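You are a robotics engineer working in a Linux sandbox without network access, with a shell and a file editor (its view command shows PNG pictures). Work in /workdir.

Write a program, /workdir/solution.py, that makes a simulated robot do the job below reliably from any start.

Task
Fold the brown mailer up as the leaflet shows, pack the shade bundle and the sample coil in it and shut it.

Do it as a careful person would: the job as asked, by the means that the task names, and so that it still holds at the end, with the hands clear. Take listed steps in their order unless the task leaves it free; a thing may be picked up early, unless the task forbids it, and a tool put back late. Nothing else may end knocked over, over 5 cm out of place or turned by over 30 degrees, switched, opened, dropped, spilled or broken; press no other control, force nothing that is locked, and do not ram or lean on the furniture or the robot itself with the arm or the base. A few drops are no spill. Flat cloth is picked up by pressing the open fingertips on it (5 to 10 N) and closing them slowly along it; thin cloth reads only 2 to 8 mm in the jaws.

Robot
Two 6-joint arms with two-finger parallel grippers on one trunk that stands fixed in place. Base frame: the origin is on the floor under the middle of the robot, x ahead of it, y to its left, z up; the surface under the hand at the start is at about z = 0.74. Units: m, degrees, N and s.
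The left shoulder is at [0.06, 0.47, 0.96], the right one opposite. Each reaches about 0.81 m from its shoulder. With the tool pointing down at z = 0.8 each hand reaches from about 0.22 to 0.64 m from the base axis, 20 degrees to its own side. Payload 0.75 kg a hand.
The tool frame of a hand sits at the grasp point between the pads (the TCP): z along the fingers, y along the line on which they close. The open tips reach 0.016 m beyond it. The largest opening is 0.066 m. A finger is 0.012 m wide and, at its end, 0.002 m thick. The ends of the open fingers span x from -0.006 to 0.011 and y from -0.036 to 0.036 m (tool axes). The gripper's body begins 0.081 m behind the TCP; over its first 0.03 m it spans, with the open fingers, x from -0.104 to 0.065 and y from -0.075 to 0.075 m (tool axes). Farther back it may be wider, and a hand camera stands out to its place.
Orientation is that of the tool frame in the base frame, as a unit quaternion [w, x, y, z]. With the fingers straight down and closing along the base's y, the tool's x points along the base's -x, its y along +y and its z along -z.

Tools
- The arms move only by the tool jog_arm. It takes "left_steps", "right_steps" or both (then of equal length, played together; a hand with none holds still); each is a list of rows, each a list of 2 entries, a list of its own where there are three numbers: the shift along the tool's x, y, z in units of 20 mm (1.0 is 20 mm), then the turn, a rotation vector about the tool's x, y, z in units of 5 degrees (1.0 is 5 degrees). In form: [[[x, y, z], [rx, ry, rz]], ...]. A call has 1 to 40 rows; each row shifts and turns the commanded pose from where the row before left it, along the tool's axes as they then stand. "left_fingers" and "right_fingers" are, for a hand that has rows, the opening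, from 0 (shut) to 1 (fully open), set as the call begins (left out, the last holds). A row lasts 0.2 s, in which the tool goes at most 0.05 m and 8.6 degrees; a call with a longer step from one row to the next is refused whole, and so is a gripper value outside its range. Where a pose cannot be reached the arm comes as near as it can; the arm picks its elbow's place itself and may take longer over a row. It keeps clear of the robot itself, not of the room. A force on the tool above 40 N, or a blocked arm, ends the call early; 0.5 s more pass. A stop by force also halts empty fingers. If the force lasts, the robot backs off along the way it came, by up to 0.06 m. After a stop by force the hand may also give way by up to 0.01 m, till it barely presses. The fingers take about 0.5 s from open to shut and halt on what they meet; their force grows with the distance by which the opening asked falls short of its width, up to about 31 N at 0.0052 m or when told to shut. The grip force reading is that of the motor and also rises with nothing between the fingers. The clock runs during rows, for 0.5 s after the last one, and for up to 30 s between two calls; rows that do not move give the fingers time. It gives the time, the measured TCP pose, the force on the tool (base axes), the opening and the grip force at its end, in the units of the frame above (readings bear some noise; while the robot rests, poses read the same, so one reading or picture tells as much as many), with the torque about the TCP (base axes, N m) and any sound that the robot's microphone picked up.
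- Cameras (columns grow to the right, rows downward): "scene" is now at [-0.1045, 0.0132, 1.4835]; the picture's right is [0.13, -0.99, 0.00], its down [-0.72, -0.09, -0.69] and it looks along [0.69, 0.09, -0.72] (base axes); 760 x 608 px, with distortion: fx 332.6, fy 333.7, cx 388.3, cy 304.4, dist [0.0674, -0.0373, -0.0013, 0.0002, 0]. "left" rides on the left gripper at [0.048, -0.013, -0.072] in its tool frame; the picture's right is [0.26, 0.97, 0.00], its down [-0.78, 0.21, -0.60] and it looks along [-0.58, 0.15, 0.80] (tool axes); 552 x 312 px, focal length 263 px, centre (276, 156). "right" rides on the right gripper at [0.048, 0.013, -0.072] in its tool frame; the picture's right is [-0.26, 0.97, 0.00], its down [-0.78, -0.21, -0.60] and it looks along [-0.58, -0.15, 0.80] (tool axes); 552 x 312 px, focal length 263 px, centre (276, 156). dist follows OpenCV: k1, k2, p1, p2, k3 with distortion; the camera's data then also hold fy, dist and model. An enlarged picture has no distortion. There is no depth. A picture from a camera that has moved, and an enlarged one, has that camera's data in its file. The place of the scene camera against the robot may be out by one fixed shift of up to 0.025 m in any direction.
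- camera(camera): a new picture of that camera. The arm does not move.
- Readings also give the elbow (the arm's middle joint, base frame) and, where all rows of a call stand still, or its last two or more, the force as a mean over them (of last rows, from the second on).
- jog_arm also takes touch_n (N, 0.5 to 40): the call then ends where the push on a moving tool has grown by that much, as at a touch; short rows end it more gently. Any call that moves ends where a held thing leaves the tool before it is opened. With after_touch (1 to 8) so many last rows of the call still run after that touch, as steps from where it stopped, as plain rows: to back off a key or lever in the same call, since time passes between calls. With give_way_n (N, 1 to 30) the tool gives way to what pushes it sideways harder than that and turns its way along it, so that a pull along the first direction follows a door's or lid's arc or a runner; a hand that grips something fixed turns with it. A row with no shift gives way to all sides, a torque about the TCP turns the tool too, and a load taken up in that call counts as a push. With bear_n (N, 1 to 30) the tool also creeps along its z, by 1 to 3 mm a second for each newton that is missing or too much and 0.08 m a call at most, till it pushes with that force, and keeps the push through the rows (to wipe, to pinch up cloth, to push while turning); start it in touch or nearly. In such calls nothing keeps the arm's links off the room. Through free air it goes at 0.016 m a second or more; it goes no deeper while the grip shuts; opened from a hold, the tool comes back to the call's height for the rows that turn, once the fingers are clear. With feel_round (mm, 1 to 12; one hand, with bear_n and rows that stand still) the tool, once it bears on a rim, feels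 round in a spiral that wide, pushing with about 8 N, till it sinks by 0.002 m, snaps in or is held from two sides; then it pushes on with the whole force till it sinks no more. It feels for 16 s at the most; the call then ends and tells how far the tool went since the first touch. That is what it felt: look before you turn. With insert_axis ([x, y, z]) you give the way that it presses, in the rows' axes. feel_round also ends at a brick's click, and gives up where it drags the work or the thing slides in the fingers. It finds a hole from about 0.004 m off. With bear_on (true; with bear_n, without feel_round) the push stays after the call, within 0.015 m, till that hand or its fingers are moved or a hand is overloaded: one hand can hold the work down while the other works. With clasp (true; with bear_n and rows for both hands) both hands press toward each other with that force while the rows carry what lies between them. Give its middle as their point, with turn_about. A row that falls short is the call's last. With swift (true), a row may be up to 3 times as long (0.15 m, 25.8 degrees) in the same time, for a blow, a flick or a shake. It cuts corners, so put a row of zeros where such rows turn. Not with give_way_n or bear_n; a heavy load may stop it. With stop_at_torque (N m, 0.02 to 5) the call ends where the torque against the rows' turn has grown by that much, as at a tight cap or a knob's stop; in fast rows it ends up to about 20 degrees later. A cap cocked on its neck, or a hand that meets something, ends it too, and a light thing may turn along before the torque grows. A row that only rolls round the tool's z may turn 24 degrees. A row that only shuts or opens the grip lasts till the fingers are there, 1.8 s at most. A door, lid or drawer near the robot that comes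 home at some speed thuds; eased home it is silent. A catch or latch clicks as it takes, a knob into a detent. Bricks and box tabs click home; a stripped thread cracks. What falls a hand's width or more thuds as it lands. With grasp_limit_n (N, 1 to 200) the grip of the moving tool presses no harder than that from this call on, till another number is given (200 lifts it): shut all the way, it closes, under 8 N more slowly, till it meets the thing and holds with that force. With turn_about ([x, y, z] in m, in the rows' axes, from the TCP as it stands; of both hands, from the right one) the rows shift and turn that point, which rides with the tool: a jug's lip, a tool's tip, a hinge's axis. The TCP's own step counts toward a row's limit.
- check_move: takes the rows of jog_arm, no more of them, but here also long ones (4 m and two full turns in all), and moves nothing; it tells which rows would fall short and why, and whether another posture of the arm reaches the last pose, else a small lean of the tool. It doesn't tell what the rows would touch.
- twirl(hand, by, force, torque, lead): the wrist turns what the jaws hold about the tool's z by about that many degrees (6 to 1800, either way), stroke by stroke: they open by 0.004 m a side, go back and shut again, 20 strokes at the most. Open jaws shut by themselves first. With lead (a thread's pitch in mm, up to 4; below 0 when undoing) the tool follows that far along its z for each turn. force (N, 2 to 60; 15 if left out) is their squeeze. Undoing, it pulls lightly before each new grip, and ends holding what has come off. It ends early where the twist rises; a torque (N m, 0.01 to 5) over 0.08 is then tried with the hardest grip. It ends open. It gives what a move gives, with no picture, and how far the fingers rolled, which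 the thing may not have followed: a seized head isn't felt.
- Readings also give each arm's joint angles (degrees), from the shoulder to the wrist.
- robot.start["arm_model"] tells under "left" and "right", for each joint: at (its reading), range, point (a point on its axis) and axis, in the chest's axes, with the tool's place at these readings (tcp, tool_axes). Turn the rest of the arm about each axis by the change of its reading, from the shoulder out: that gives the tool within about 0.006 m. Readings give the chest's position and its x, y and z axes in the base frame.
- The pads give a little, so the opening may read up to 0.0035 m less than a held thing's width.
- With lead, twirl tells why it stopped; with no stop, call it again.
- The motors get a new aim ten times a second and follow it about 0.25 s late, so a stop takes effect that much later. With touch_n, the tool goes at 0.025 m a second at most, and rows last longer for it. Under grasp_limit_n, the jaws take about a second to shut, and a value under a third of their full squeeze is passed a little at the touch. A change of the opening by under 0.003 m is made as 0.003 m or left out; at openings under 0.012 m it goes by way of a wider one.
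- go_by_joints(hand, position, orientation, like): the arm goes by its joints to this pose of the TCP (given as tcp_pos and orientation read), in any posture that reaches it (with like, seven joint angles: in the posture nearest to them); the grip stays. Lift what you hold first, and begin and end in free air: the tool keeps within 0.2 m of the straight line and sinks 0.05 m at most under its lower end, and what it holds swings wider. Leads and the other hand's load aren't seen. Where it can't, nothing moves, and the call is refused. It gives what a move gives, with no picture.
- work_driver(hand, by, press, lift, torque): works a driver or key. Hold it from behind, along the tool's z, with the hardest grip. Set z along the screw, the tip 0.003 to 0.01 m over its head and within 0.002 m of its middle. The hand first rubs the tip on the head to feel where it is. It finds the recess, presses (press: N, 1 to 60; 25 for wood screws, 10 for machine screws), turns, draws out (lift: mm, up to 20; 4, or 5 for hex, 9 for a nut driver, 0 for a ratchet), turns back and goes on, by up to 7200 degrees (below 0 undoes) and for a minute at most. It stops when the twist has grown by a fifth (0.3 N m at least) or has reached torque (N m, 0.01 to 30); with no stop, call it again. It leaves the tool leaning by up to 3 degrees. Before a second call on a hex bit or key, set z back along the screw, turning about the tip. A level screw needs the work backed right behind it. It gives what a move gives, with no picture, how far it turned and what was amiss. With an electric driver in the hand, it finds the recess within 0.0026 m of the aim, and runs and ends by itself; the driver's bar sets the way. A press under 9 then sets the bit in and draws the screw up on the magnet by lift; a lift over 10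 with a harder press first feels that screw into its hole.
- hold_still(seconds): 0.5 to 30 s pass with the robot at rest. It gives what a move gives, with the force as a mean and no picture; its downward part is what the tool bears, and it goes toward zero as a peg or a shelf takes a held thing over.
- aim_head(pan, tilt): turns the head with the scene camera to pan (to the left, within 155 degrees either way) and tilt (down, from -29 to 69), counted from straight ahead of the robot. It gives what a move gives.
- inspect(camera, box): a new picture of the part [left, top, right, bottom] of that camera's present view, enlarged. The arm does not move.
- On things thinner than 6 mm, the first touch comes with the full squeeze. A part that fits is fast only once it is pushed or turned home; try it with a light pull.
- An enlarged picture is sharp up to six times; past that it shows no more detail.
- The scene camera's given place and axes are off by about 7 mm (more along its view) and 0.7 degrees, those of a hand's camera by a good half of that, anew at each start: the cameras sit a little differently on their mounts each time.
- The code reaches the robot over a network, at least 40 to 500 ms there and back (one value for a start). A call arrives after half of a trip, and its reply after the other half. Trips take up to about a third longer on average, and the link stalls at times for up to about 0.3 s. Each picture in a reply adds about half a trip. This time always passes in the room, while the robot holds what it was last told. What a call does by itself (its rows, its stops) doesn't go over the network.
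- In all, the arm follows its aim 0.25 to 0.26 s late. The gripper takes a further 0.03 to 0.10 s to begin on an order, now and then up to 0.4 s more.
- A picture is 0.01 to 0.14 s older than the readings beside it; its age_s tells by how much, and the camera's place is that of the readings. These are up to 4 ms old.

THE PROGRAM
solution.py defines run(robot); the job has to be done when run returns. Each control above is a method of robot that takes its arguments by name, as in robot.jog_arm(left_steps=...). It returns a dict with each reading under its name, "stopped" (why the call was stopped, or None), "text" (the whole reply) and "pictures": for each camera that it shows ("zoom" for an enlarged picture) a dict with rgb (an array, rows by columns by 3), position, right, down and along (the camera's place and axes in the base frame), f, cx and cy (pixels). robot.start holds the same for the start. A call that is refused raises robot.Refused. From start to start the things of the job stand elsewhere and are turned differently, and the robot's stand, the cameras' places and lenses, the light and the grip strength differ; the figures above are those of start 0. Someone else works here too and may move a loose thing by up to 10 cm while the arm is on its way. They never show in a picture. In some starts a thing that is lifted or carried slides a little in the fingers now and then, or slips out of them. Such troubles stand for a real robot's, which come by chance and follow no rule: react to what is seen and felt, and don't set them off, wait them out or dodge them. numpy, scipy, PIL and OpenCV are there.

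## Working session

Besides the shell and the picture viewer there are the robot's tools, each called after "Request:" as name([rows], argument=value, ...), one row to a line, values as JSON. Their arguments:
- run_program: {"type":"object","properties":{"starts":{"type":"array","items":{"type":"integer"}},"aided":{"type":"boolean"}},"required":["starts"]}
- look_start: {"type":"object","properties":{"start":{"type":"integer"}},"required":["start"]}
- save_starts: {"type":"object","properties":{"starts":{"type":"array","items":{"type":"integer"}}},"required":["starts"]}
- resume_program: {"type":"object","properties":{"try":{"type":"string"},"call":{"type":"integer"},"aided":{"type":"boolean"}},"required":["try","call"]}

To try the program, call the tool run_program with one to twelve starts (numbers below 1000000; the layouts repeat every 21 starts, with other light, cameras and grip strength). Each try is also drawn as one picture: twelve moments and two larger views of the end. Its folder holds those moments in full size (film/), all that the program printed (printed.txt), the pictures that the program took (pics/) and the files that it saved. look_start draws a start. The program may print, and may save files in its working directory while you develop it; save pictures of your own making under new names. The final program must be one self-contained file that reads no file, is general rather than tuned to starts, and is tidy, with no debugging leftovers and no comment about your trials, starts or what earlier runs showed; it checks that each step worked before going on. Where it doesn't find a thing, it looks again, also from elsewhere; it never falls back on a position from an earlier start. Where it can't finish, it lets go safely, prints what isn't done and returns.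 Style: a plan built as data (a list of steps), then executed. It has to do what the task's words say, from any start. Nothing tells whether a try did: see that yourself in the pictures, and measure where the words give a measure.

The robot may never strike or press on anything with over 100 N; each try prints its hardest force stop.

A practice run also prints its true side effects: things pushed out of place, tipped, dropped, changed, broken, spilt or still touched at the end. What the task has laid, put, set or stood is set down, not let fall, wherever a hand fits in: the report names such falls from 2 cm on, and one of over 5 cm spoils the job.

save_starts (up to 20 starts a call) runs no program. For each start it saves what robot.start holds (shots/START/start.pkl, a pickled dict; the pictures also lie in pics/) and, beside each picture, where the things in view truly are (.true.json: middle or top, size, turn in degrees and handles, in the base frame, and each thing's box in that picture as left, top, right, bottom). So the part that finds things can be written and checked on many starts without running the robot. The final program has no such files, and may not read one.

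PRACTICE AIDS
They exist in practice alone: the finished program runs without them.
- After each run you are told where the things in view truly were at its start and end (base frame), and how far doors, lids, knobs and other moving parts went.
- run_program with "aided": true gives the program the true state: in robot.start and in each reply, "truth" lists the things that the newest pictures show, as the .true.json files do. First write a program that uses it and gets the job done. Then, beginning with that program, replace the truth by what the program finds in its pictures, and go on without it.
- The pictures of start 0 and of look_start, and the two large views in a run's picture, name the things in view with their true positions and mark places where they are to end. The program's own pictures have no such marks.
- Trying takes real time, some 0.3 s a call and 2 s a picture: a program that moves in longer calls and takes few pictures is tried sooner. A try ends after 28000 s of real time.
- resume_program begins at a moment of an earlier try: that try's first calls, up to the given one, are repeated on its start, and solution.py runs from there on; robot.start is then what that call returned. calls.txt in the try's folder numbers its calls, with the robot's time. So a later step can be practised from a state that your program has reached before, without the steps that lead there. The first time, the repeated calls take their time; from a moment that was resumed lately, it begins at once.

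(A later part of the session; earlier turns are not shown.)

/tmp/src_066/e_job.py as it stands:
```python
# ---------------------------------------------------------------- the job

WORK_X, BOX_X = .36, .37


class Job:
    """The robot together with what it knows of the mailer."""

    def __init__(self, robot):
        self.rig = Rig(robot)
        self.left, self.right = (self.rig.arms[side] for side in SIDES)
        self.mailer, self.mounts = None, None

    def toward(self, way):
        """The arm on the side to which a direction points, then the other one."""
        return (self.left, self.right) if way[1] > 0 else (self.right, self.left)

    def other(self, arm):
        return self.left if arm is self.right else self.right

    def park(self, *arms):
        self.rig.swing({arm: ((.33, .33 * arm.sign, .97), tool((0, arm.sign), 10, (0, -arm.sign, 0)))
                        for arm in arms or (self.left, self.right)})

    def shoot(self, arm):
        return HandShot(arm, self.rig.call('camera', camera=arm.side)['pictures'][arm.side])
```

Request:
run_program(starts=[1,3,4], aided=true)

```text
start 1: the program ran to its end; ended at 659 s after 230 calls; force stops 1, the hardest at 43 N; side effects: mailer front is still touched; mailer right inner is still touched; picture: runs/067_start1/film.png
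truly, at the start (base frame, m): brown mailer middle [0.38, 0.037, 0.741], turned -148.0 degrees; shade bundle middle [0.279, -0.205, 0.748], turned 177.0 degrees; brown mailer inside top [0.383, 0.034, 0.743], turned -148.0 degrees; sample coil middle [0.384, 0.309, 0.749], turned 29.0 degrees; brown mailer right lid wing middle [0.379, -0.154, 0.741], turned to 0.0 degrees (shut 90.0, open 0.0); brown mailer right back ear middle [0.328, -0.09, 0.741], turned to 0.0 degrees (shut 90.0, open 0.0); brown mailer left front ear middle [0.433, 0.165, 0.741], turned to -0.0 degrees (shut 90.0, open 0.0); brown mailer lid middle [0.467, -0.098, 0.741], turned to -0.0 degrees (shut 90.0, open 0.0); brown mailer front wall middle [0.337, 0.105, 0.741], turned to 0.0 degrees (shut 90.0, open 0.0); brown mailer tuck flap middle [0.507, -0.162, 0.741], turned to -0.0 degrees (shut 90.0, open 0.0); brown mailer back wall middle [0.424, -0.031, 0.741], turned to -0.0 degrees (shut 90.0, open 0.0); brown mailer left outer wall middle [0.484, 0.103, 0.741], turned to -0.0 degrees (shut 90.0, open 0.0); brown mailer right outer wall middle [0.277, -0.029, 0.741], turned to -0.0 degrees (shut 90.0, open 0.0); brown mailer left wall top middle [0.512, 0.121, 0.741], turned to -0.0 degrees (shut 90.0, open 0.0); brown mailer right wall top middle [0.249, -0.047, 0.741], turned to -0.0 degrees (shut 90.0, open 0.0); brown mailer right inner wall middle [0.222, -0.064, 0.741], turned to 0.0 degrees (shut 90.0, open 0.0)
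truly, at the end (base frame, m): brown mailer middle [0.363, 0.012, 0.741], turned -84.0 degrees; shade bundle middle [0.532, -0.306, 0.748], turned 178.0 degrees; brown mailer inside top [0.367, 0.012, 0.743], turned -84.0 degrees; sample coil middle [0.5, 0.313, 0.749], turned 29.0 degrees; brown mailer right inner wall middle [0.373, -0.083, 0.799], turned to 34.3 degrees (shut 90.0, open 0.0); brown mailer right wall top middle [0.377, -0.113, 0.792], turned to 81.8 degrees (shut 90.0, open 0.0); brown mailer left front ear middle [0.322, 0.105, 0.77], turned to 71.0 degrees (shut 90.0, open 0.0); brown mailer right front ear middle [0.342, -0.076, 0.77], turned to 101.9 degrees (shut 90.0, open 0.0); brown mailer front wall middle [0.311, 0.006, 0.771], turned to 88.0 degrees (shut 90.0, open 0.0); brown mailer right outer wall middle [0.375, -0.099, 0.766], turned to 54.0 degrees (shut 90.0, open 0.0); brown mailer left outer wall middle [0.35, 0.134, 0.742], turned to 0.7 degrees (shut 90.0, open 0.0); brown mailer right lid wing middle [0.464, -0.082, 0.838], turned to 1.2 degrees (shut 90.0, open 0.0); brown mailer back wall middle [0.417, 0.017, 0.771], turned to 84.7 degrees (shut 90.0, open 0.0); brown mailer left wall top middle [0.347, 0.167, 0.742], turned to -0.0 degrees (shut 90.0, open 0.0); brown mailer lid middle [0.453, 0.021, 0.837], turned to -37.1 degrees (shut 90.0, open 0.0); brown mailer left inner wall middle [0.343, 0.198, 0.743], turned to -0.0 degrees (shut 90.0, open 0.0)
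truly, parts that move: brown mailer right lid wing turns from 90 (shut) to 0 (open) degrees: 0 at the start, 0 to 1.4 on the way, 1.2 at the end; brown mailer right back ear turns from 90 (shut) to 0 (open) degrees: 0 at the start, -60 to 157.3 on the way, 106.9 at the end; brown mailer left front ear turns from 90 (shut) to 0 (open) degrees: -0 at the start, -17 to 155 on the way, 71 at the end; brown mailer lid turns from 90 (shut) to 0 (open) degrees: -0 at the start, -70 to 8.7 on the way, -37.1 at the end; brown mailer front wall turns from 90 (shut) to 0 (open) degrees: 0 at the start, 0 to 142.5 on the way, 88 at the end; brown mailer tuck flap turns from 90 (shut) to 0 (open) degrees: -0 at the start, -0 to 21.1 on the way, 1.3 at the end; brown mailer back wall turns from 90 (shut) to 0 (open) degrees: -0 at the start, -0 to 155.3 on the way, 84.7 at the end; brown mailer left outer wall turns from 90 (shut) to 0 (open) degrees: -0 at the start, -0 to 1 on the way, 0.7 at the end

start 3: the program ran to its end; ended at 533 s after 193 calls; force stops 1, the hardest at 40 N; side effects: mailer front is still touched; picture: runs/067_start3/film.png
truly, at the start (base frame, m): brown mailer middle [0.486, -0.029, 0.741], turned 126.0 degrees; shade bundle middle [0.402, -0.304, 0.748], turned 145.0 degrees; brown mailer inside top [0.483, -0.031, 0.743], turned 126.0 degrees; sample coil middle [0.43, 0.284, 0.749], turned 172.0 degrees; brown mailer right inner wall middle [0.376, 0.124, 0.741], turned to -0.0 degrees (shut 90.0, open 0.0); brown mailer right wall top middle [0.395, 0.098, 0.741], turned to -0.0 degrees (shut 90.0, open 0.0); brown mailer right outer wall middle [0.414, 0.071, 0.741], turned to -0.0 degrees (shut 90.0, open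 0.0); brown mailer right back ear middle [0.356, 0.016, 0.741], turned to 0.0 degrees (shut 90.0, open 0.0); brown mailer right front ear middle [0.485, 0.109, 0.741], turned to -0.0 degrees (shut 90.0, open 0.0); brown mailer right lid wing middle [0.295, -0.039, 0.741], turned to 0.0 degrees (shut 90.0, open 0.0); brown mailer lid middle [0.356, -0.122, 0.741], turned to -0.0 degrees (shut 90.0, open 0.0); brown mailer tuck flap middle [0.294, -0.167, 0.741], turned to -0.0 degrees (shut 90.0, open 0.0); brown mailer back wall middle [0.42, -0.076, 0.741], turned to -0.0 degrees (shut 90.0, open 0.0); brown mailer left lid wing middle [0.416, -0.207, 0.741], turned to 0.0 degrees (shut 90.0, open 0.0); brown mailer front wall middle [0.551, 0.018, 0.741], turned to 0.0 degrees (shut 90.0, open 0.0); brown mailer left back ear middle [0.487, -0.167, 0.741], turned to 0.0 degrees (shut 90.0, open 0.0)
truly, at the end (base frame, m): brown mailer middle [0.351, 0.007, 0.757], turned -89.0 degrees; shade bundle middle [0.529, -0.309, 0.748], turned 146.0 degrees; brown mailer inside top [0.355, 0.007, 0.757], turned -89.0 degrees; sample coil middle [0.5, 0.282, 0.749], turned 172.0 degrees; brown mailer right inner wall middle [0.355, -0.18, 0.76], turned to -0.0 degrees (shut 90.0, open 0.0); brown mailer front wall middle [0.301, 0.007, 0.799], turned to 74.6 degrees (shut 90.0, open 0.0); brown mailer right wall top middle [0.354, -0.148, 0.759], turned to 0.2 degrees (shut 90.0, open 0.0); brown mailer left back ear middle [0.386, 0.099, 0.775], turned to 88.7 degrees (shut 90.0, open 0.0); brown mailer left outer wall middle [0.348, 0.13, 0.755], turned to 0.9 degrees (shut 90.0, open 0.0); brown mailer right outer wall middle [0.353, -0.116, 0.759], turned to 0.4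 degrees (shut 90.0, open 0.0); brown mailer left wall top middle [0.348, 0.163, 0.755], turned to -0.0 degrees (shut 90.0, open 0.0); brown mailer back wall middle [0.409, 0.009, 0.771], turned to 87.1 degrees (shut 90.0, open 0.0); brown mailer right front ear middle [0.324, -0.089, 0.8], turned to 71.8 degrees (shut 90.0, open 0.0); brown mailer right back ear middle [0.389, -0.081, 0.778], turned to 90.0 degrees (shut 90.0, open 0.0); brown mailer left inner wall middle [0.347, 0.195, 0.755], turned to -0.0 degrees (shut 90.0, open 0.0); brown mailer left lid wing middle [0.458, 0.114, 0.826], turned to 0.2 degrees (shut 90.0, open 0.0)
truly, parts that move: brown mailer right inner wall turns from 90 (shut) to 0 (open) degrees: -0 at the start, -0 to -0 on the way, -0 at the end; brown mailer right wall top turns from 90 (shut) to 0 (open) degrees: -0 at the start, -0 to 0.3 on the way, 0.2 at the end; brown mailer right outer wall turns from 90 (shut) to 0 (open) degrees: -0 at the start, -0 to 0.4 on the way, 0.4 at the end; brown mailer right back ear turns from 90 (shut) to 0 (open) degrees: 0 at the start, -68.5 to 159.4 on the way, 90 at the end; brown mailer right front ear turns from 90 (shut) to 0 (open) degrees: -0 at the start, -12.5 to 160.7 on the way, 71.8 at the end; brown mailer right lid wing turns from 90 (shut) to 0 (open) degrees: 0 at the start, -1.5 to 0.8 on the way, 0.8 at the end; brown mailer lid turns from 90 (shut) to 0 (open) degrees: -0 at the start, -71.2 to 8.2 on the way, -38.5 at the end; brown mailer tuck flap turns from 90 (shut) to 0 (open) degrees: -0 at the start, -0 to 31.8 on the way, 1.5 at the end

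start 4: the program ran to its end; ended at 665 s after 276 calls; force stops 1, the hardest at 44 N; side effects: mailer front is still touched; mailer left inner is still touched; picture: runs/067_start4/film.png
truly, at the start (base frame, m): brown mailer middle [0.382, -0.009, 0.741], turned -58.0 degrees; shade bundle middle [0.287, -0.243, 0.748], turned 109.0 degrees; brown mailer inside top [0.385, -0.007, 0.743], turned -58.0 degrees; sample coil middle [0.445, 0.433, 0.749], turned -172.0 degrees; brown mailer left back ear middle [0.391, 0.129, 0.741], turned to 0.0 degrees (shut 90.0, open 0.0); brown mailer left inner wall middle [0.283, 0.151, 0.741], turned to -0.0 degrees (shut 90.0, open 0.0); brown mailer left wall top middle [0.3, 0.124, 0.741], turned to -0.0 degrees (shut 90.0, open 0.0); brown mailer left lid wing middle [0.464, 0.164, 0.741], turned to 0.0 degrees (shut 90.0, open 0.0); brown mailer left outer wall middle [0.317, 0.096, 0.741], turned to -0.0 degrees (shut 90.0, open 0.0); brown mailer back wall middle [0.451, 0.034, 0.741], turned to -0.0 degrees (shut 90.0, open 0.0); brown mailer left front ear middle [0.255, 0.045, 0.741], turned to -0.0 degrees (shut 90.0, open 0.0); brown mailer front wall middle [0.313, -0.051, 0.741], turned to 0.0 degrees (shut 90.0, open 0.0); brown mailer lid middle [0.519, 0.076, 0.741], turned to -0.0 degrees (shut 90.0, open 0.0); brown mailer right front ear middle [0.373, -0.146, 0.741], turned to -0.0 degrees (shut 90.0, open 0.0); brown mailer tuck flap middle [0.583, 0.115, 0.741], turned to -0.0 degrees (shut 90.0, open 0.0); brown mailer right outer wall middle [0.447, -0.113, 0.741], turned to -0.0 degrees (shut 90.0, open 0.0)
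truly, at the end (base frame, m): brown mailer middle [0.351, -0.007, 0.741], turned -90.0 degrees; shade bundle middle [0.526, -0.303, 0.748], turned 110.0 degrees; brown mailer inside top [0.355, -0.007, 0.743], turned -90.0 degrees; sample coil middle [0.445, 0.433, 0.749], turned -172.0 degrees; brown mailer left inner wall middle [0.35, 0.092, 0.797], turned to 4.6 degrees (shut 90.0, open 0.0); brown mailer left wall top middle [0.35, 0.122, 0.787], turned to 109.5 degrees (shut 90.0, open 0.0); brown mailer right front ear middle [0.321, -0.097, 0.77], turned to 89.4 degrees (shut 90.0, open 0.0); brown mailer left front ear middle [0.32, 0.076, 0.77], turned to 107.8 degrees (shut 90.0, open 0.0); brown mailer left back ear middle [0.381, 0.076, 0.77], turned to 107.1 degrees (shut 90.0, open 0.0); brown mailer left outer wall middle [0.35, 0.106, 0.764], turned to 48.3 degrees (shut 90.0, open 0.0); brown mailer front wall middle [0.299, -0.007, 0.771], turned to 89.0 degrees (shut 90.0, open 0.0); brown mailer right wall top middle [0.351, -0.098, 0.801], turned to 88.2 degrees (shut 90.0, open 0.0); brown mailer right inner wall middle [0.351, -0.094, 0.772], turned to 91.1 degrees (shut 90.0, open 0.0); brown mailer right outer wall middle [0.351, -0.101, 0.771], turned to 89.5 degrees (shut 90.0, open 0.0); brown mailer left lid wing middle [0.434, 0.096, 0.84], turned to 0.0 degrees (shut 90.0, open 0.0); brown mailer back wall middle [0.403, -0.007, 0.771], turned to 88.7 degrees (shut 90.0, open 0.0)
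truly, parts that move: brown mailer left back ear turns from 90 (shut) to 0 (open) degrees: 0 at the start, -53.5 to 160 on the way, 107.1 at the end; brown mailer left inner wall turns from 90 (shut) to 0 (open) degrees: -0 at the start, -4.6 to 110.4 on the way, 4.6 at the end; brown mailer left wall top turns from 90 (shut) to 0 (open) degrees: -0 at the start, -0 to 116.2 on the way, 109.5 at the end; brown mailer left lid wing turns from 90 (shut) to 0 (open) degrees: 0 at the start, 0 to 0.1 on the way, 0 at the end; brown mailer left outer wall turns from 90 (shut) to 0 (open) degrees: -0 at the start, -0 to 90.4 on the way, 48.3 at the end; brown mailer back wall turns from 90 (shut) to 0 (open) degrees: -0 at the start, -0 to 153.4 on the way, 88.7 at the end; brown mailer left front ear turns from 90 (shut) to 0 (open) degrees: -0 at the start, -15.7 to 161 on the way, 107.8 at the end; brown mailer front wall turns from 90 (shut) to 0 (open) degrees: 0 at the start, 0 to 142.1 on the way, 89 at the end
```

```bash
cd /workdir; wc -l src/*.py dev/*.py; ls runs | tail -8
```

```text
    55 src/a_base.py
   231 src/b_arm.py
    99 src/c_model.py
   174 src/d_see.py
    44 src/e_job.py
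   475 src/f_steps.py
    64 src/g_plan.py
    88 dev/arm.py
    38 dev/base.py
    41 dev/dbg.py
    91 dev/dbg2.py
    25 dev/e1.py
    15 dev/e2.py
    40 dev/e3.py
     9 dev/e4.py
    28 dev/e5.py
     8 dev/e6.py
    18 dev/e7.py
    15 dev/e8.py
    50 dev/fake.py
    28 dev/fitb.py
    26 dev/fitc.py
    16 dev/fitk.py
    17 dev/hand.py
    12 dev/k1.py
     9 dev/lib.py
     8 dev/mk.py
    59 dev/model.py
     8 dev/mont.py
     6 dev/reach.py
    18 dev/rect.py
    15 dev/rect2.py
    58 dev/see.py
    46 dev/t1.py
    15 dev/t2.py
    42 dev/t3.py
    12 dev/t4.py
    34 dev/t5.py
    20 dev/t6.py
    12 dev/t7.py
    11 dev/t8.py
    12 dev/t9.py
    23 dev/x.py
  2115 total
062_start2
063_start2
064_start2
065_start2
066_start2
067_start1
067_start3
067_start4
```

```bash
cd /workdir; cat src/a_base.py src/b_arm.py
```

```text
"""Folds the brown mailer as its leaflet shows, packs the shade bundle and the sample coil, and shuts it."""
import re
from collections import Counter, namedtuple
from functools import partial

import cv2
import numpy as np
from scipy.optimize import least_squares
from scipy.spatial.transform import Rotation

TABLE = .74
UP = np.array([0, 0, 1.])
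SIDES = ('left', 'right')


class Trouble(Exception):
    """A step did not go as planned."""


def unit(v):
    return np.asarray(v, float) / np.linalg.norm(v)


def turn(v):
    return Rotation.from_rotvec(v).as_matrix()


def rotvec(R):
    return Rotation.from_matrix(R).as_rotvec()


def sin(degrees):
    return np.sin(np.radians(degrees))


def cos(degrees):
    return np.cos(np.radians(degrees))


def wrap(degrees, period=360):
    return (degrees + period / 2) % period - period / 2


def tool(lean, tilt, face):
    """Tool axes for a hand that leans by tilt degrees toward the level direction lean, its camera side toward face."""
    return pointing(-UP * cos(tilt) - unit([*lean[:2], 0]) * sin(tilt), face)


def pointing(way, face):
    """Tool axes for fingers that point along way, the hand's camera side toward face."""
    z = unit(way)
    y = unit(np.cross(z, face))
    return np.column_stack([np.cross(y, z), y, z])


# ---------------------------------------------------------------- arms

TIP = np.array([.003, 0, .0165])
JOINTS = [0, 1, 3, 4, 5, 6]
SAG = np.radians([0, 1.138, 1.081, 4.2, 2.7, 0])
FRICTION = np.radians([.247, .673, .40, .14, .1, .32])
STIFFNESS = np.array([80, 350, 270, 80, 80, 14.])


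class Chain:
    """Kinematics of one arm, from the robot's arm model."""

    def __init__(self, start, side):
        model = start['arm_model'][side]
        chest, origin = np.array(start['chest axes']).T, np.array(start['chest position'])
        self.zero, self.limits = np.radians(model['at'])[JOINTS], np.radians(model['range'])[JOINTS]
        self.points = np.array(model['point'])[JOINTS] @ chest.T + origin
        self.axes = np.array([unit(chest @ model['axis'][j]) for j in JOINTS])
        self.tcp = chest @ model['tcp'] + origin
        self.tool = turn(rotvec(chest @ np.array(model['tool_axes']).T))

    def forward(self, q):
        """TCP, tool axes, and the joints' points and axes."""
        R, t, points, axes = np.eye(3), np.zeros(3), [], []
        for point, axis, step in zip(self.points, self.axes, turn(self.axes * (q - self.zero)[:, None])):
            points.append(R @ point + t)
            axes.append(R @ axis)
            R, t = R @ step, t + R @ (point - step @ point)
        return R @ self.tcp + t, R @ self.tool, np.array(points), np.array(axes)

    def inverse(self, p, R, q):
        """Joint angles near q for a TCP pose, or None."""
        for _ in range(60):
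            p1, R1, points, axes = self.forward(q)
            error = np.r_[p - p1, .2 * rotvec(R @ R1.T)]
            if np.linalg.norm(error) < 1e-4:
                return q
            J = np.r_[np.cross(axes, p1 - points).T, .2 * axes.T]
            step = np.linalg.solve(J.T @ J + 2e-5 * np.eye(6), J.T @ error)
            q = np.clip(q + step * min(1, .4 / np.abs(step).max()), *self.limits.T)
        return None

    def posture(self, p, R):
        """Joint angles for a TCP pose with the elbow up and the wrist bent down, or None."""
        for forearm, roll in ((0, 0), (0, 130), (0, -130), (100, 0), (100, -130), (-100, 130), (-100, 0)):
            q = self.inverse(p, R, np.radians([40, 25, 80, forearm, 60, roll]))
            if q is not None and q[4] > 0:
                return q
        return None

    def weight(self, q):
        p, R, points, axes = self.forward(q)
        torque = np.zeros(6)
        for centre, mass, n in ((points[2], .8, 2), (points[4], .6, 3), (p - R[:, 2] * .1, 1.2, 6)):
            torque[:n] -= mass * np.cross(axes[:n], centre - points[:n])[:, 2]
        return torque


class Arm:
    """Turns wanted fingertip poses and forces into rows, allowing for joint offsets, sag, friction and give."""

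    def __init__(self, start, side):
        self.side, self.chain = side, Chain(start, side)
        self.sign = 1 if side == 'left' else -1
        self.bias, self.point, self.opening = np.zeros(6), TIP, 1.
        self.read(start)
        self.rest(self.chain.forward(self.q - SAG * self.chain.weight(self.q))[:2])

    def read(self, reply):
        w, x, y, z = reply[self.side + '_orientation']
        self.reading = np.array(reply[self.side + '_tcp_pos']), Rotation.from_quat([x, y, z, w]).as_matrix()
        self.q = np.radians(reply[self.side + '_joint angles'])[JOINTS]
        self.force, self.gap = np.array(reply[self.side + '_ft_force']), reply[self.side + '_finger_gap']

    def rest(self, command):
        """Takes up planning from where the arm is, with the given pose as its standing command."""
        self.command, self.planned = command, self.q + self.bias
        self.push, self.give, self.drift = np.zeros(3), np.zeros(6), np.zeros(6)

    def corrected(self, reading, q, bias):
        """True TCP pose for a read one, given the joints' offsets."""
        p0, R0 = self.chain.forward(q)[:2]
        p1, R1 = self.chain.forward(q + bias)[:2]
        return reading[0] + p1 - p0, R1 @ R0.T @ reading[1]

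    @property
    def tip(self):
        p, R = self.corrected(self.reading, self.q, self.bias)
        return p + R @ self.point

    @property
    def aim(self):
        p, R = self.chain.forward(self.planned)[:2]
        return p + R @ self.point, R

    def finger(self, R, toward, gap):
        """Makes the fingertip that lies toward a direction the working point."""
        self.point = TIP + [0, np.sign(R[:, 1] @ toward) * gap / 2, 0]

    def row(self, q, push):
        """The pose to command for the arm to stand at q and exert push."""
        p, R, points, axes = self.chain.forward(q)
        give = np.cross(axes, p + R @ self.point - points) @ push / STIFFNESS
        self.drift = np.clip(self.drift + (q + give - self.planned - self.give) / np.radians(.1), -1, 1)
        self.planned, self.push, self.give = q, push, give
        weight = self.chain.weight(q)
        friction = FRICTION * [1, max(.4, abs(weight[1] - give[1] * STIFFNESS[1] / 12)), 1, 1, 1, 1]
        return self.chain.forward(q - self.bias - SAG * weight + friction * self.drift + give)[:2]

    def steps(self, poses):
        """Rows of jog_arm that lead the command through poses."""
        rows = []
        for p, R in poses:
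            (p0, R0), self.command = self.command, (p, R)
            rows.append([(R0.T @ (p - p0) / .02).tolist(), (np.degrees(rotvec(R0.T @ R)) / 5).tolist()])
        return rows

    def length(self, p, R, push, step):
        """Rows that a straight move takes."""
        p0, R0 = self.aim
        return max(np.linalg.norm(p - p0) / step, np.linalg.norm(rotvec(R0.T @ R)) / np.radians(5),
                   np.linalg.norm(push - self.push) / 4)

    def line(self, p, R, push, count):
        (p0, R0), push0, rows = self.aim, self.push, []
        for k in np.arange(1, count + 1) / count:
            Rk = R0 @ turn(rotvec(R0.T @ R) * k)
            q = self.chain.inverse(p0 + (p - p0) * k - Rk @ self.point, Rk, self.planned)
            if q is None or np.abs(q - self.planned).max() > .4:
                raise Trouble(f'the {self.side} arm cannot follow its path')
            rows.append(self.row(q, push0 + (push - push0) * k))
        return rows

    def swing(self, p, R):
        """Rows that bring the hand to a pose by its joints, never lower than the ends of the move."""
        goal, start = self.chain.posture(p - R @ self.point, R), self.planned
        if goal is None:
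            raise Trouble(f'the {self.side} arm cannot reach its place')
        floor, poses = min(p[2], self.aim[0][2]), []
        for k in np.linspace(0, 1, 81)[1:]:
            q = start + (goal - start) * k
            pk, Rk = self.chain.forward(q)[:2]
            lifted = self.chain.inverse(pk + UP * max(0, floor - (pk + Rk @ self.point)[2]), Rk, q)
            poses.append(q if lifted is None else lifted)
        rows = []
        for q, after in zip(poses, poses[1:] + [None]):
            (p0, R0), (p1, R1) = self.chain.forward(self.planned)[:2], self.chain.forward(q if after is None else after)[:2]
            if after is None or np.linalg.norm(p1 - p0) > .03 or np.linalg.norm(rotvec(R0.T @ R1)) > np.radians(7):
                rows.append(self.row(q, np.zeros(3)))
        return rows


class Rig:
    """Both arms. A waypoint is (fingertip place, tool axes) or (fingertip place, tool axes, force to exert)."""

    def __init__(self, robot):
        self.robot, self.heard, self.carrying = robot, '', False
        self.arms = {side: Arm(robot.start, side) for side in SIDES}

    def call(self, name, **arguments):
        try:
            reply = getattr(self.robot, name)(**arguments)
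        except self.robot.Refused as refusal:
            raise Trouble(f'{name} was refused: {refusal}')
        if 'left_tcp_pos' in reply:
            for arm in self.arms.values():
                arm.read(reply)
        self.heard += reply['text']
        return reply

    def play(self, poses, grip, pause=0, **options):
        """Commands the poses row by row. A brushed flap that leaves the fingers ends a call, but not the move."""
        count, done, moving = max(len(own) for own in poses.values()) + pause, 0, list(poses)
        poses = {arm: (poses.get(arm) or [arm.command]) for arm in self.arms.values()}
        while done < count:
            arguments = {}
            for arm in moving:
                arguments[arm.side + '_steps'] = arm.steps((poses[arm] + poses[arm][-1:] * count)[done:min(done + 40, count)])
                if arm in grip:
                    arm.opening = arguments[arm.side + '_fingers'] = float(grip[arm])
            stopped = self.call('jog_arm', **arguments, **options)['stopped']
            if not stopped:
                done += 40
            elif 'left the tool' in stopped and not self.carrying:
                row = re.search(r'row (\d+)', stopped)
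                done = min(done + int(row.group(1)), count - 1) if row else count - 1
                for arm, own in poses.items():
                    arm.command = own[min(max(done - 1, 0), len(own) - 1)]
                    self.anchor(arm)
            else:
                for arm in poses:
                    arm.rest(arm.reading)
                raise Trouble(f'a move was stopped: {stopped}')

    def plan(self, make, grip, pause=0):
        """Plays the rows that make() gives; if they cannot be made, the arms' plans stay as they were."""
        before = [(arm, dict(vars(arm))) for arm in self.arms.values()]
        try:
            rows = make()
        except Trouble:
            for arm, state in before:
                vars(arm).update(state)
            raise
        self.play(rows, grip or {}, pause)

    def move(self, ways, step=.02, grip=None, pause=0):
        """Leads one arm or both, in time with each other, along straight lines through their waypoints."""
        def make():
            rows = {arm: [] for arm in ways}
            for points in zip(*ways.values()):
                points = [(np.asarray(w[0], float), w[1], np.asarray(w[2] if len(w) > 2 else (0, 0, 0), float)) for w in points]
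                count = int(max(arm.length(*w, step) for arm, w in zip(ways, points))) + 1
                for arm, w in zip(ways, points):
                    rows[arm] += arm.line(*w, count)
            return rows
        self.plan(make, grip, pause)

    def swing(self, poses, grip=None):
        self.plan(lambda: {arm: arm.swing(np.asarray(p, float), R) for arm, (p, R) in poses.items()}, grip)

    def anchor(self, arm):
        """Sends the planned command as an absolute pose, so that later rows start from a known one."""
        p, R = arm.command
        x, y, z, w = Rotation.from_matrix(R).as_quat().tolist()
        self.call('go_by_joints', hand=arm.side, position=p.tolist(), orientation=[w, x, y, z],
                  like=np.degrees(np.insert(arm.q, 2, 0)).tolist())

    def grip(self, openings, limit=200):
        self.play({arm: [] for arm in openings}, openings, 4 if limit == 200 else 8, grasp_limit_n=limit)
```

```bash
cd /workdir; cat src/c_model.py src/e_job.py src/g_plan.py
```

```text
# ---------------------------------------------------------------- the mailer

CARD = .0028


def mirrored(half):
    return half + [(-x, y) for x, y in half[::-1]]


def panel_table():
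    """Panels of the flat blank in mm: name -> (parent, point on the crease, outward direction, outline)."""
    ear = [(90, 54), (133, 54.3), (137, 58.5), (137, 91.5), (112.5, 106.3), (90, 107.5)]
    wing = [(82.2, 112.5), (88, 113.5), (97, 116.5), (106, 122), (116, 131), (124, 141.5), (131.7, 154), (131.7, 185.5), (82.2, 203)]
    panels = {
        'base': (None, None, None, mirrored([(93.3, -51.5), (93.3, 51.5)])),
        'front': ('base', (0, -51.5), (0, -1), mirrored([(4, -99), (9, -103), (10.5, -108.7), (90, -108.7), (90, -51.5)])),
        'back': ('base', (0, 51.5), (0, 1), mirrored([(90, 51.5), (90, 110.3)])),
        'lid': ('back', (0, 110.3), (0, 1), mirrored([(82.2, 110.3), (82.2, 210)])),
        'tuck': ('lid', (0, 210), (0, 1), mirrored([(77.5, 210), (77.5, 243), (75, 253), (70, 259), (63, 262.5), (57, 263.5)]))}
    for s, side in ((-1, 'left'), (1, 'right')):
        for name, parent, x, outline in (
                ('front ear', 'front', 90, [(x, -y) for x, y in ear]),
                ('back ear', 'back', 90, ear),
                ('wing', 'lid', 82.2, wing),
                ('outer', 'base', 93.3, [(93.3, -52.3), (152.3, -52.3), (152.3, 52.3), (93.3, 52.3)]),
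                ('top', side + ' outer', 152.3, [(152.3, -48.5), (159.1, -48.5), (159.1, 48.5), (152.3, 48.5)]),
                ('inner', side + ' top', 159.1, [(159.1, -48.5), (215.6, -45.7), (215.6, 45.7), (159.1, 48.5)])):
            panels[side + ' ' + name] = (parent, (s * x, 0), (s, 0), [(s * x, y) for x, y in outline])
    return panels


PANELS = panel_table()


class Mailer:
    """Place (x, y, yaw in degrees) and crease angles of the mailer."""

    def __init__(self, x, y, yaw, angles=()):
        self.state = {'x': x, 'y': y, 'yaw': yaw, **{name: 0. for name in PANELS if name != 'base'}, **dict(angles)}

    def changed(self, changes):
        return Mailer(0, 0, 0, {**self.state, **changes})

    def __getitem__(self, name):
        return self.state[name]

    @property
    def axes(self):
        return turn(UP * np.radians(self.state['yaw']))

    def at(self, x, y, z=0):
        """Base-frame point for mailer coordinates in mm, z counted from the table."""
        return np.array([self.state['x'], self.state['y'], TABLE]) + self.axes @ np.array([x, y, z]) / 1e3

    def way(self, x, y, z=0):
        """Base-frame vector for one in the mailer's axes."""
        return self.axes @ np.array([x, y, z], float)

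    def frames(self):
        """Rotation and shift that carry each panel's flat coordinates (m, from the card's middle) to the base frame."""
        out = {'base': (self.axes, self.at(0, 0) + UP * CARD / 2)}
        for name, (parent, point, way, _) in PANELS.items():
            if parent:
                R, t = out[parent]
                fold = turn(np.array([way[1], -way[0], 0]) * np.radians(self.state[name]))
                point = np.array([*point, 0]) / 1e3
                out[name] = (R @ fold, t + R @ (point - fold @ point))
        return out

    def on(self, panel, x, y, z=0):
        """Base-frame point for flat coordinates in mm that ride with a panel; z counts from its middle, inward."""
        R, t = self.frames()[panel]
        return t + R @ np.array([x, y, z]) / 1e3

    def along(self, panel, x, y, z=0):
        """Base-frame vector for one in a panel's own axes."""
        return self.frames()[panel][0] @ np.array([x, y, z], float)


class Crease:
    """A crease on the table: a point of it, and the level direction in which its panel lies when flat."""

    def __init__(self, point, out):
        self.point, self.out = point, out

    def turned(self, angle):
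        return turn(np.cross(self.out, UP) * np.radians(angle))

    def way(self, angle, along, across):
        """Vector with parts along the panel and across it, inward, when the panel stands at angle."""
        return self.turned(angle) @ (self.out * along + UP * across)

    def at(self, angle, along, across=0):
        return self.point + self.way(angle, along, across) / 1e3

    def angle(self, point):
        return np.degrees(np.arctan2((point - self.point) @ UP, (point - self.point) @ self.out))


# ---------------------------------------------------------------- the job

WORK_X, BOX_X = .36, .365


class Job:
    """The robot together with what it knows of the mailer and the goods."""

    def __init__(self, robot):
        self.rig = Rig(robot)
        self.left, self.right = (self.rig.arms[side] for side in SIDES)
        self.mailer = self.mounts = self.holder = None
        self.done, self.busy = set(), set()

    def toward(self, way):
        """The arm on the side to which a direction points, then the other one."""
        return (self.left, self.right) if way[1] > 0 else (self.right, self.left)

    def other(self, arm):
        return self.left if arm is self.right else self.right

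    def expect(self, angles):
        self.mailer = self.mailer.changed(angles)

    def park(self, *arms, aside=.33):
        poses = {arm: ((.33, aside * arm.sign, .97), tool((0, arm.sign), 10, (0, -arm.sign, 0)))
                 for arm in arms or (self.left, self.right) if arm is not self.holder}
        for arm in poses:
            arm.point = TIP
        poses = {arm: pose for arm, pose in poses.items() if np.linalg.norm(arm.aim[0] - pose[0]) > .01}
        if poses:
            self.rig.swing(poses)

    def shoot(self, arm):
        return HandShot(arm, self.rig.call('camera', camera=arm.side)['pictures'][arm.side])

    def zoom(self, middle, width):
        """An enlarged scene picture of a region that is width metres wide around a point."""
        u, v = project(self.scene, np.array(middle, float))
        half = self.scene['f'] * width / 2 / np.linalg.norm(middle - self.scene['position'])
        box = [int(k) for k in (u - half, v - .8 * half, u + half, v + .8 * half)]
        return self.rig.call('inspect', camera='scene', box=box)['pictures']['zoom']


# ---------------------------------------------------------------- the plan

Step = namedtuple('Step', 'goal act details done panels tries', defaults=((), 3))


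def lies_at(mailer, goal, metres, degrees):
    return np.linalg.norm(mailer.at(0, 25) - goal.at(0, 25)) < metres and abs(wrap(mailer['yaw'] - goal['yaw'])) < degrees


def make_plan(job):
    """The steps in the leaflet's order. Each names what it achieves, how that is checked, and the panels that it turns."""
    left, right = job.left, job.right

    def past(panel, angle):
        return lambda: job.mailer[panel] > angle

    def noted(fact):
        return lambda: fact in job.done

    def rolled(arm):
        return all(job.mailer[f'{arm.side} {panel}'] > angle for panel, angle in (('outer', 80), ('top', 65), ('inner', 75)))
    plan = [Step('find the blank', begin, (), lambda: job.mailer is not None, None),
            Step('calibrate the arms', calibrate, (), lambda: job.mounts is not None)]
    plan += [Step(f'move the {name} out of the way', make_room, (name,), noted('room for ' + name), None) for name in ('bundle', 'coil')]
    plan += [
        Step('lay the blank crosswise', slide_blank, (),
             lambda: job.mailer['front'] > 30 or lies_at(job.mailer, crosswise(job.mailer), .012, 6), (), 6),
        Step('fold up the front wall', raise_front, (), past('front', 55), ('front',)),
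        Step('lift the back wall', lift_back, (), past('back', 30), ('front', 'back', 'lid', 'tuck')),
        Step('fold up the back wall', raise_back, (), past('back', 68), ('back', 'lid', 'left back ear', 'right back ear')),
        Step('turn the mailer to face the robot', face_robot, (), lambda: lies_at(job.mailer, Mailer(BOX_X, 0, -90), .025, 8))]
    for arm in (left, right):
        plan += [Step(f'fold in the {arm.side} {wall} ear', fold_ear, (arm, wall), past(f'{arm.side} {wall} ear', 70),
                      (f'{arm.side} {wall} ear',)) for wall in ('front', 'back')]
    plan += [Step('set the back wall upright', right_back, (right,), lambda: job.mailer['back'] > 84 or rolled(right), ('back',))]
    for arm in (right, left):
        wall = tuple(f'{arm.side} {panel}' for panel in ('outer', 'top', 'inner'))
        plan += [Step(f'roll the {arm.side} side wall over', roll_side, (arm,), partial(rolled, arm), wall),
                 Step(f'lock the {arm.side} side wall', seat_side, (arm,), past(wall[1], 84), wall)]
    plan += [Step(f'pack the {name}', pack, (name,), noted('packed ' + name)) for name in ('bundle', 'coil')]
    plan += [Step('fold the tuck flap', fold_tuck, (right,), past('tuck', 50), ('tuck',))]
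    for arm in (right, left):
        wing = arm.side + ' wing'
        plan += [Step(f'fold the {wing}', fold_wing, (arm,), past(wing, 50), (wing,)),
                 Step(f'crease the {wing}', crease_wing, (arm,), past(wing, 87), (wing,))]
    return plan + [Step('shut the lid', shut_lid, (left,), past('lid', 86), ('lid', 'tuck'))]


def carry_out(job, step):
    step.act(job, *step.details)
    if step.panels is not None:
        job.park()
        job.look(*step.panels)


def run(robot):
    job = Job(robot)
    plan, tries = make_plan(job), Counter()
    while True:
        step = next((step for step in plan if not step.done()), None)
        if step is None or tries[step.goal] == step.tries:
            break
        tries[step.goal] += 1
        carry_out(job, step)
```

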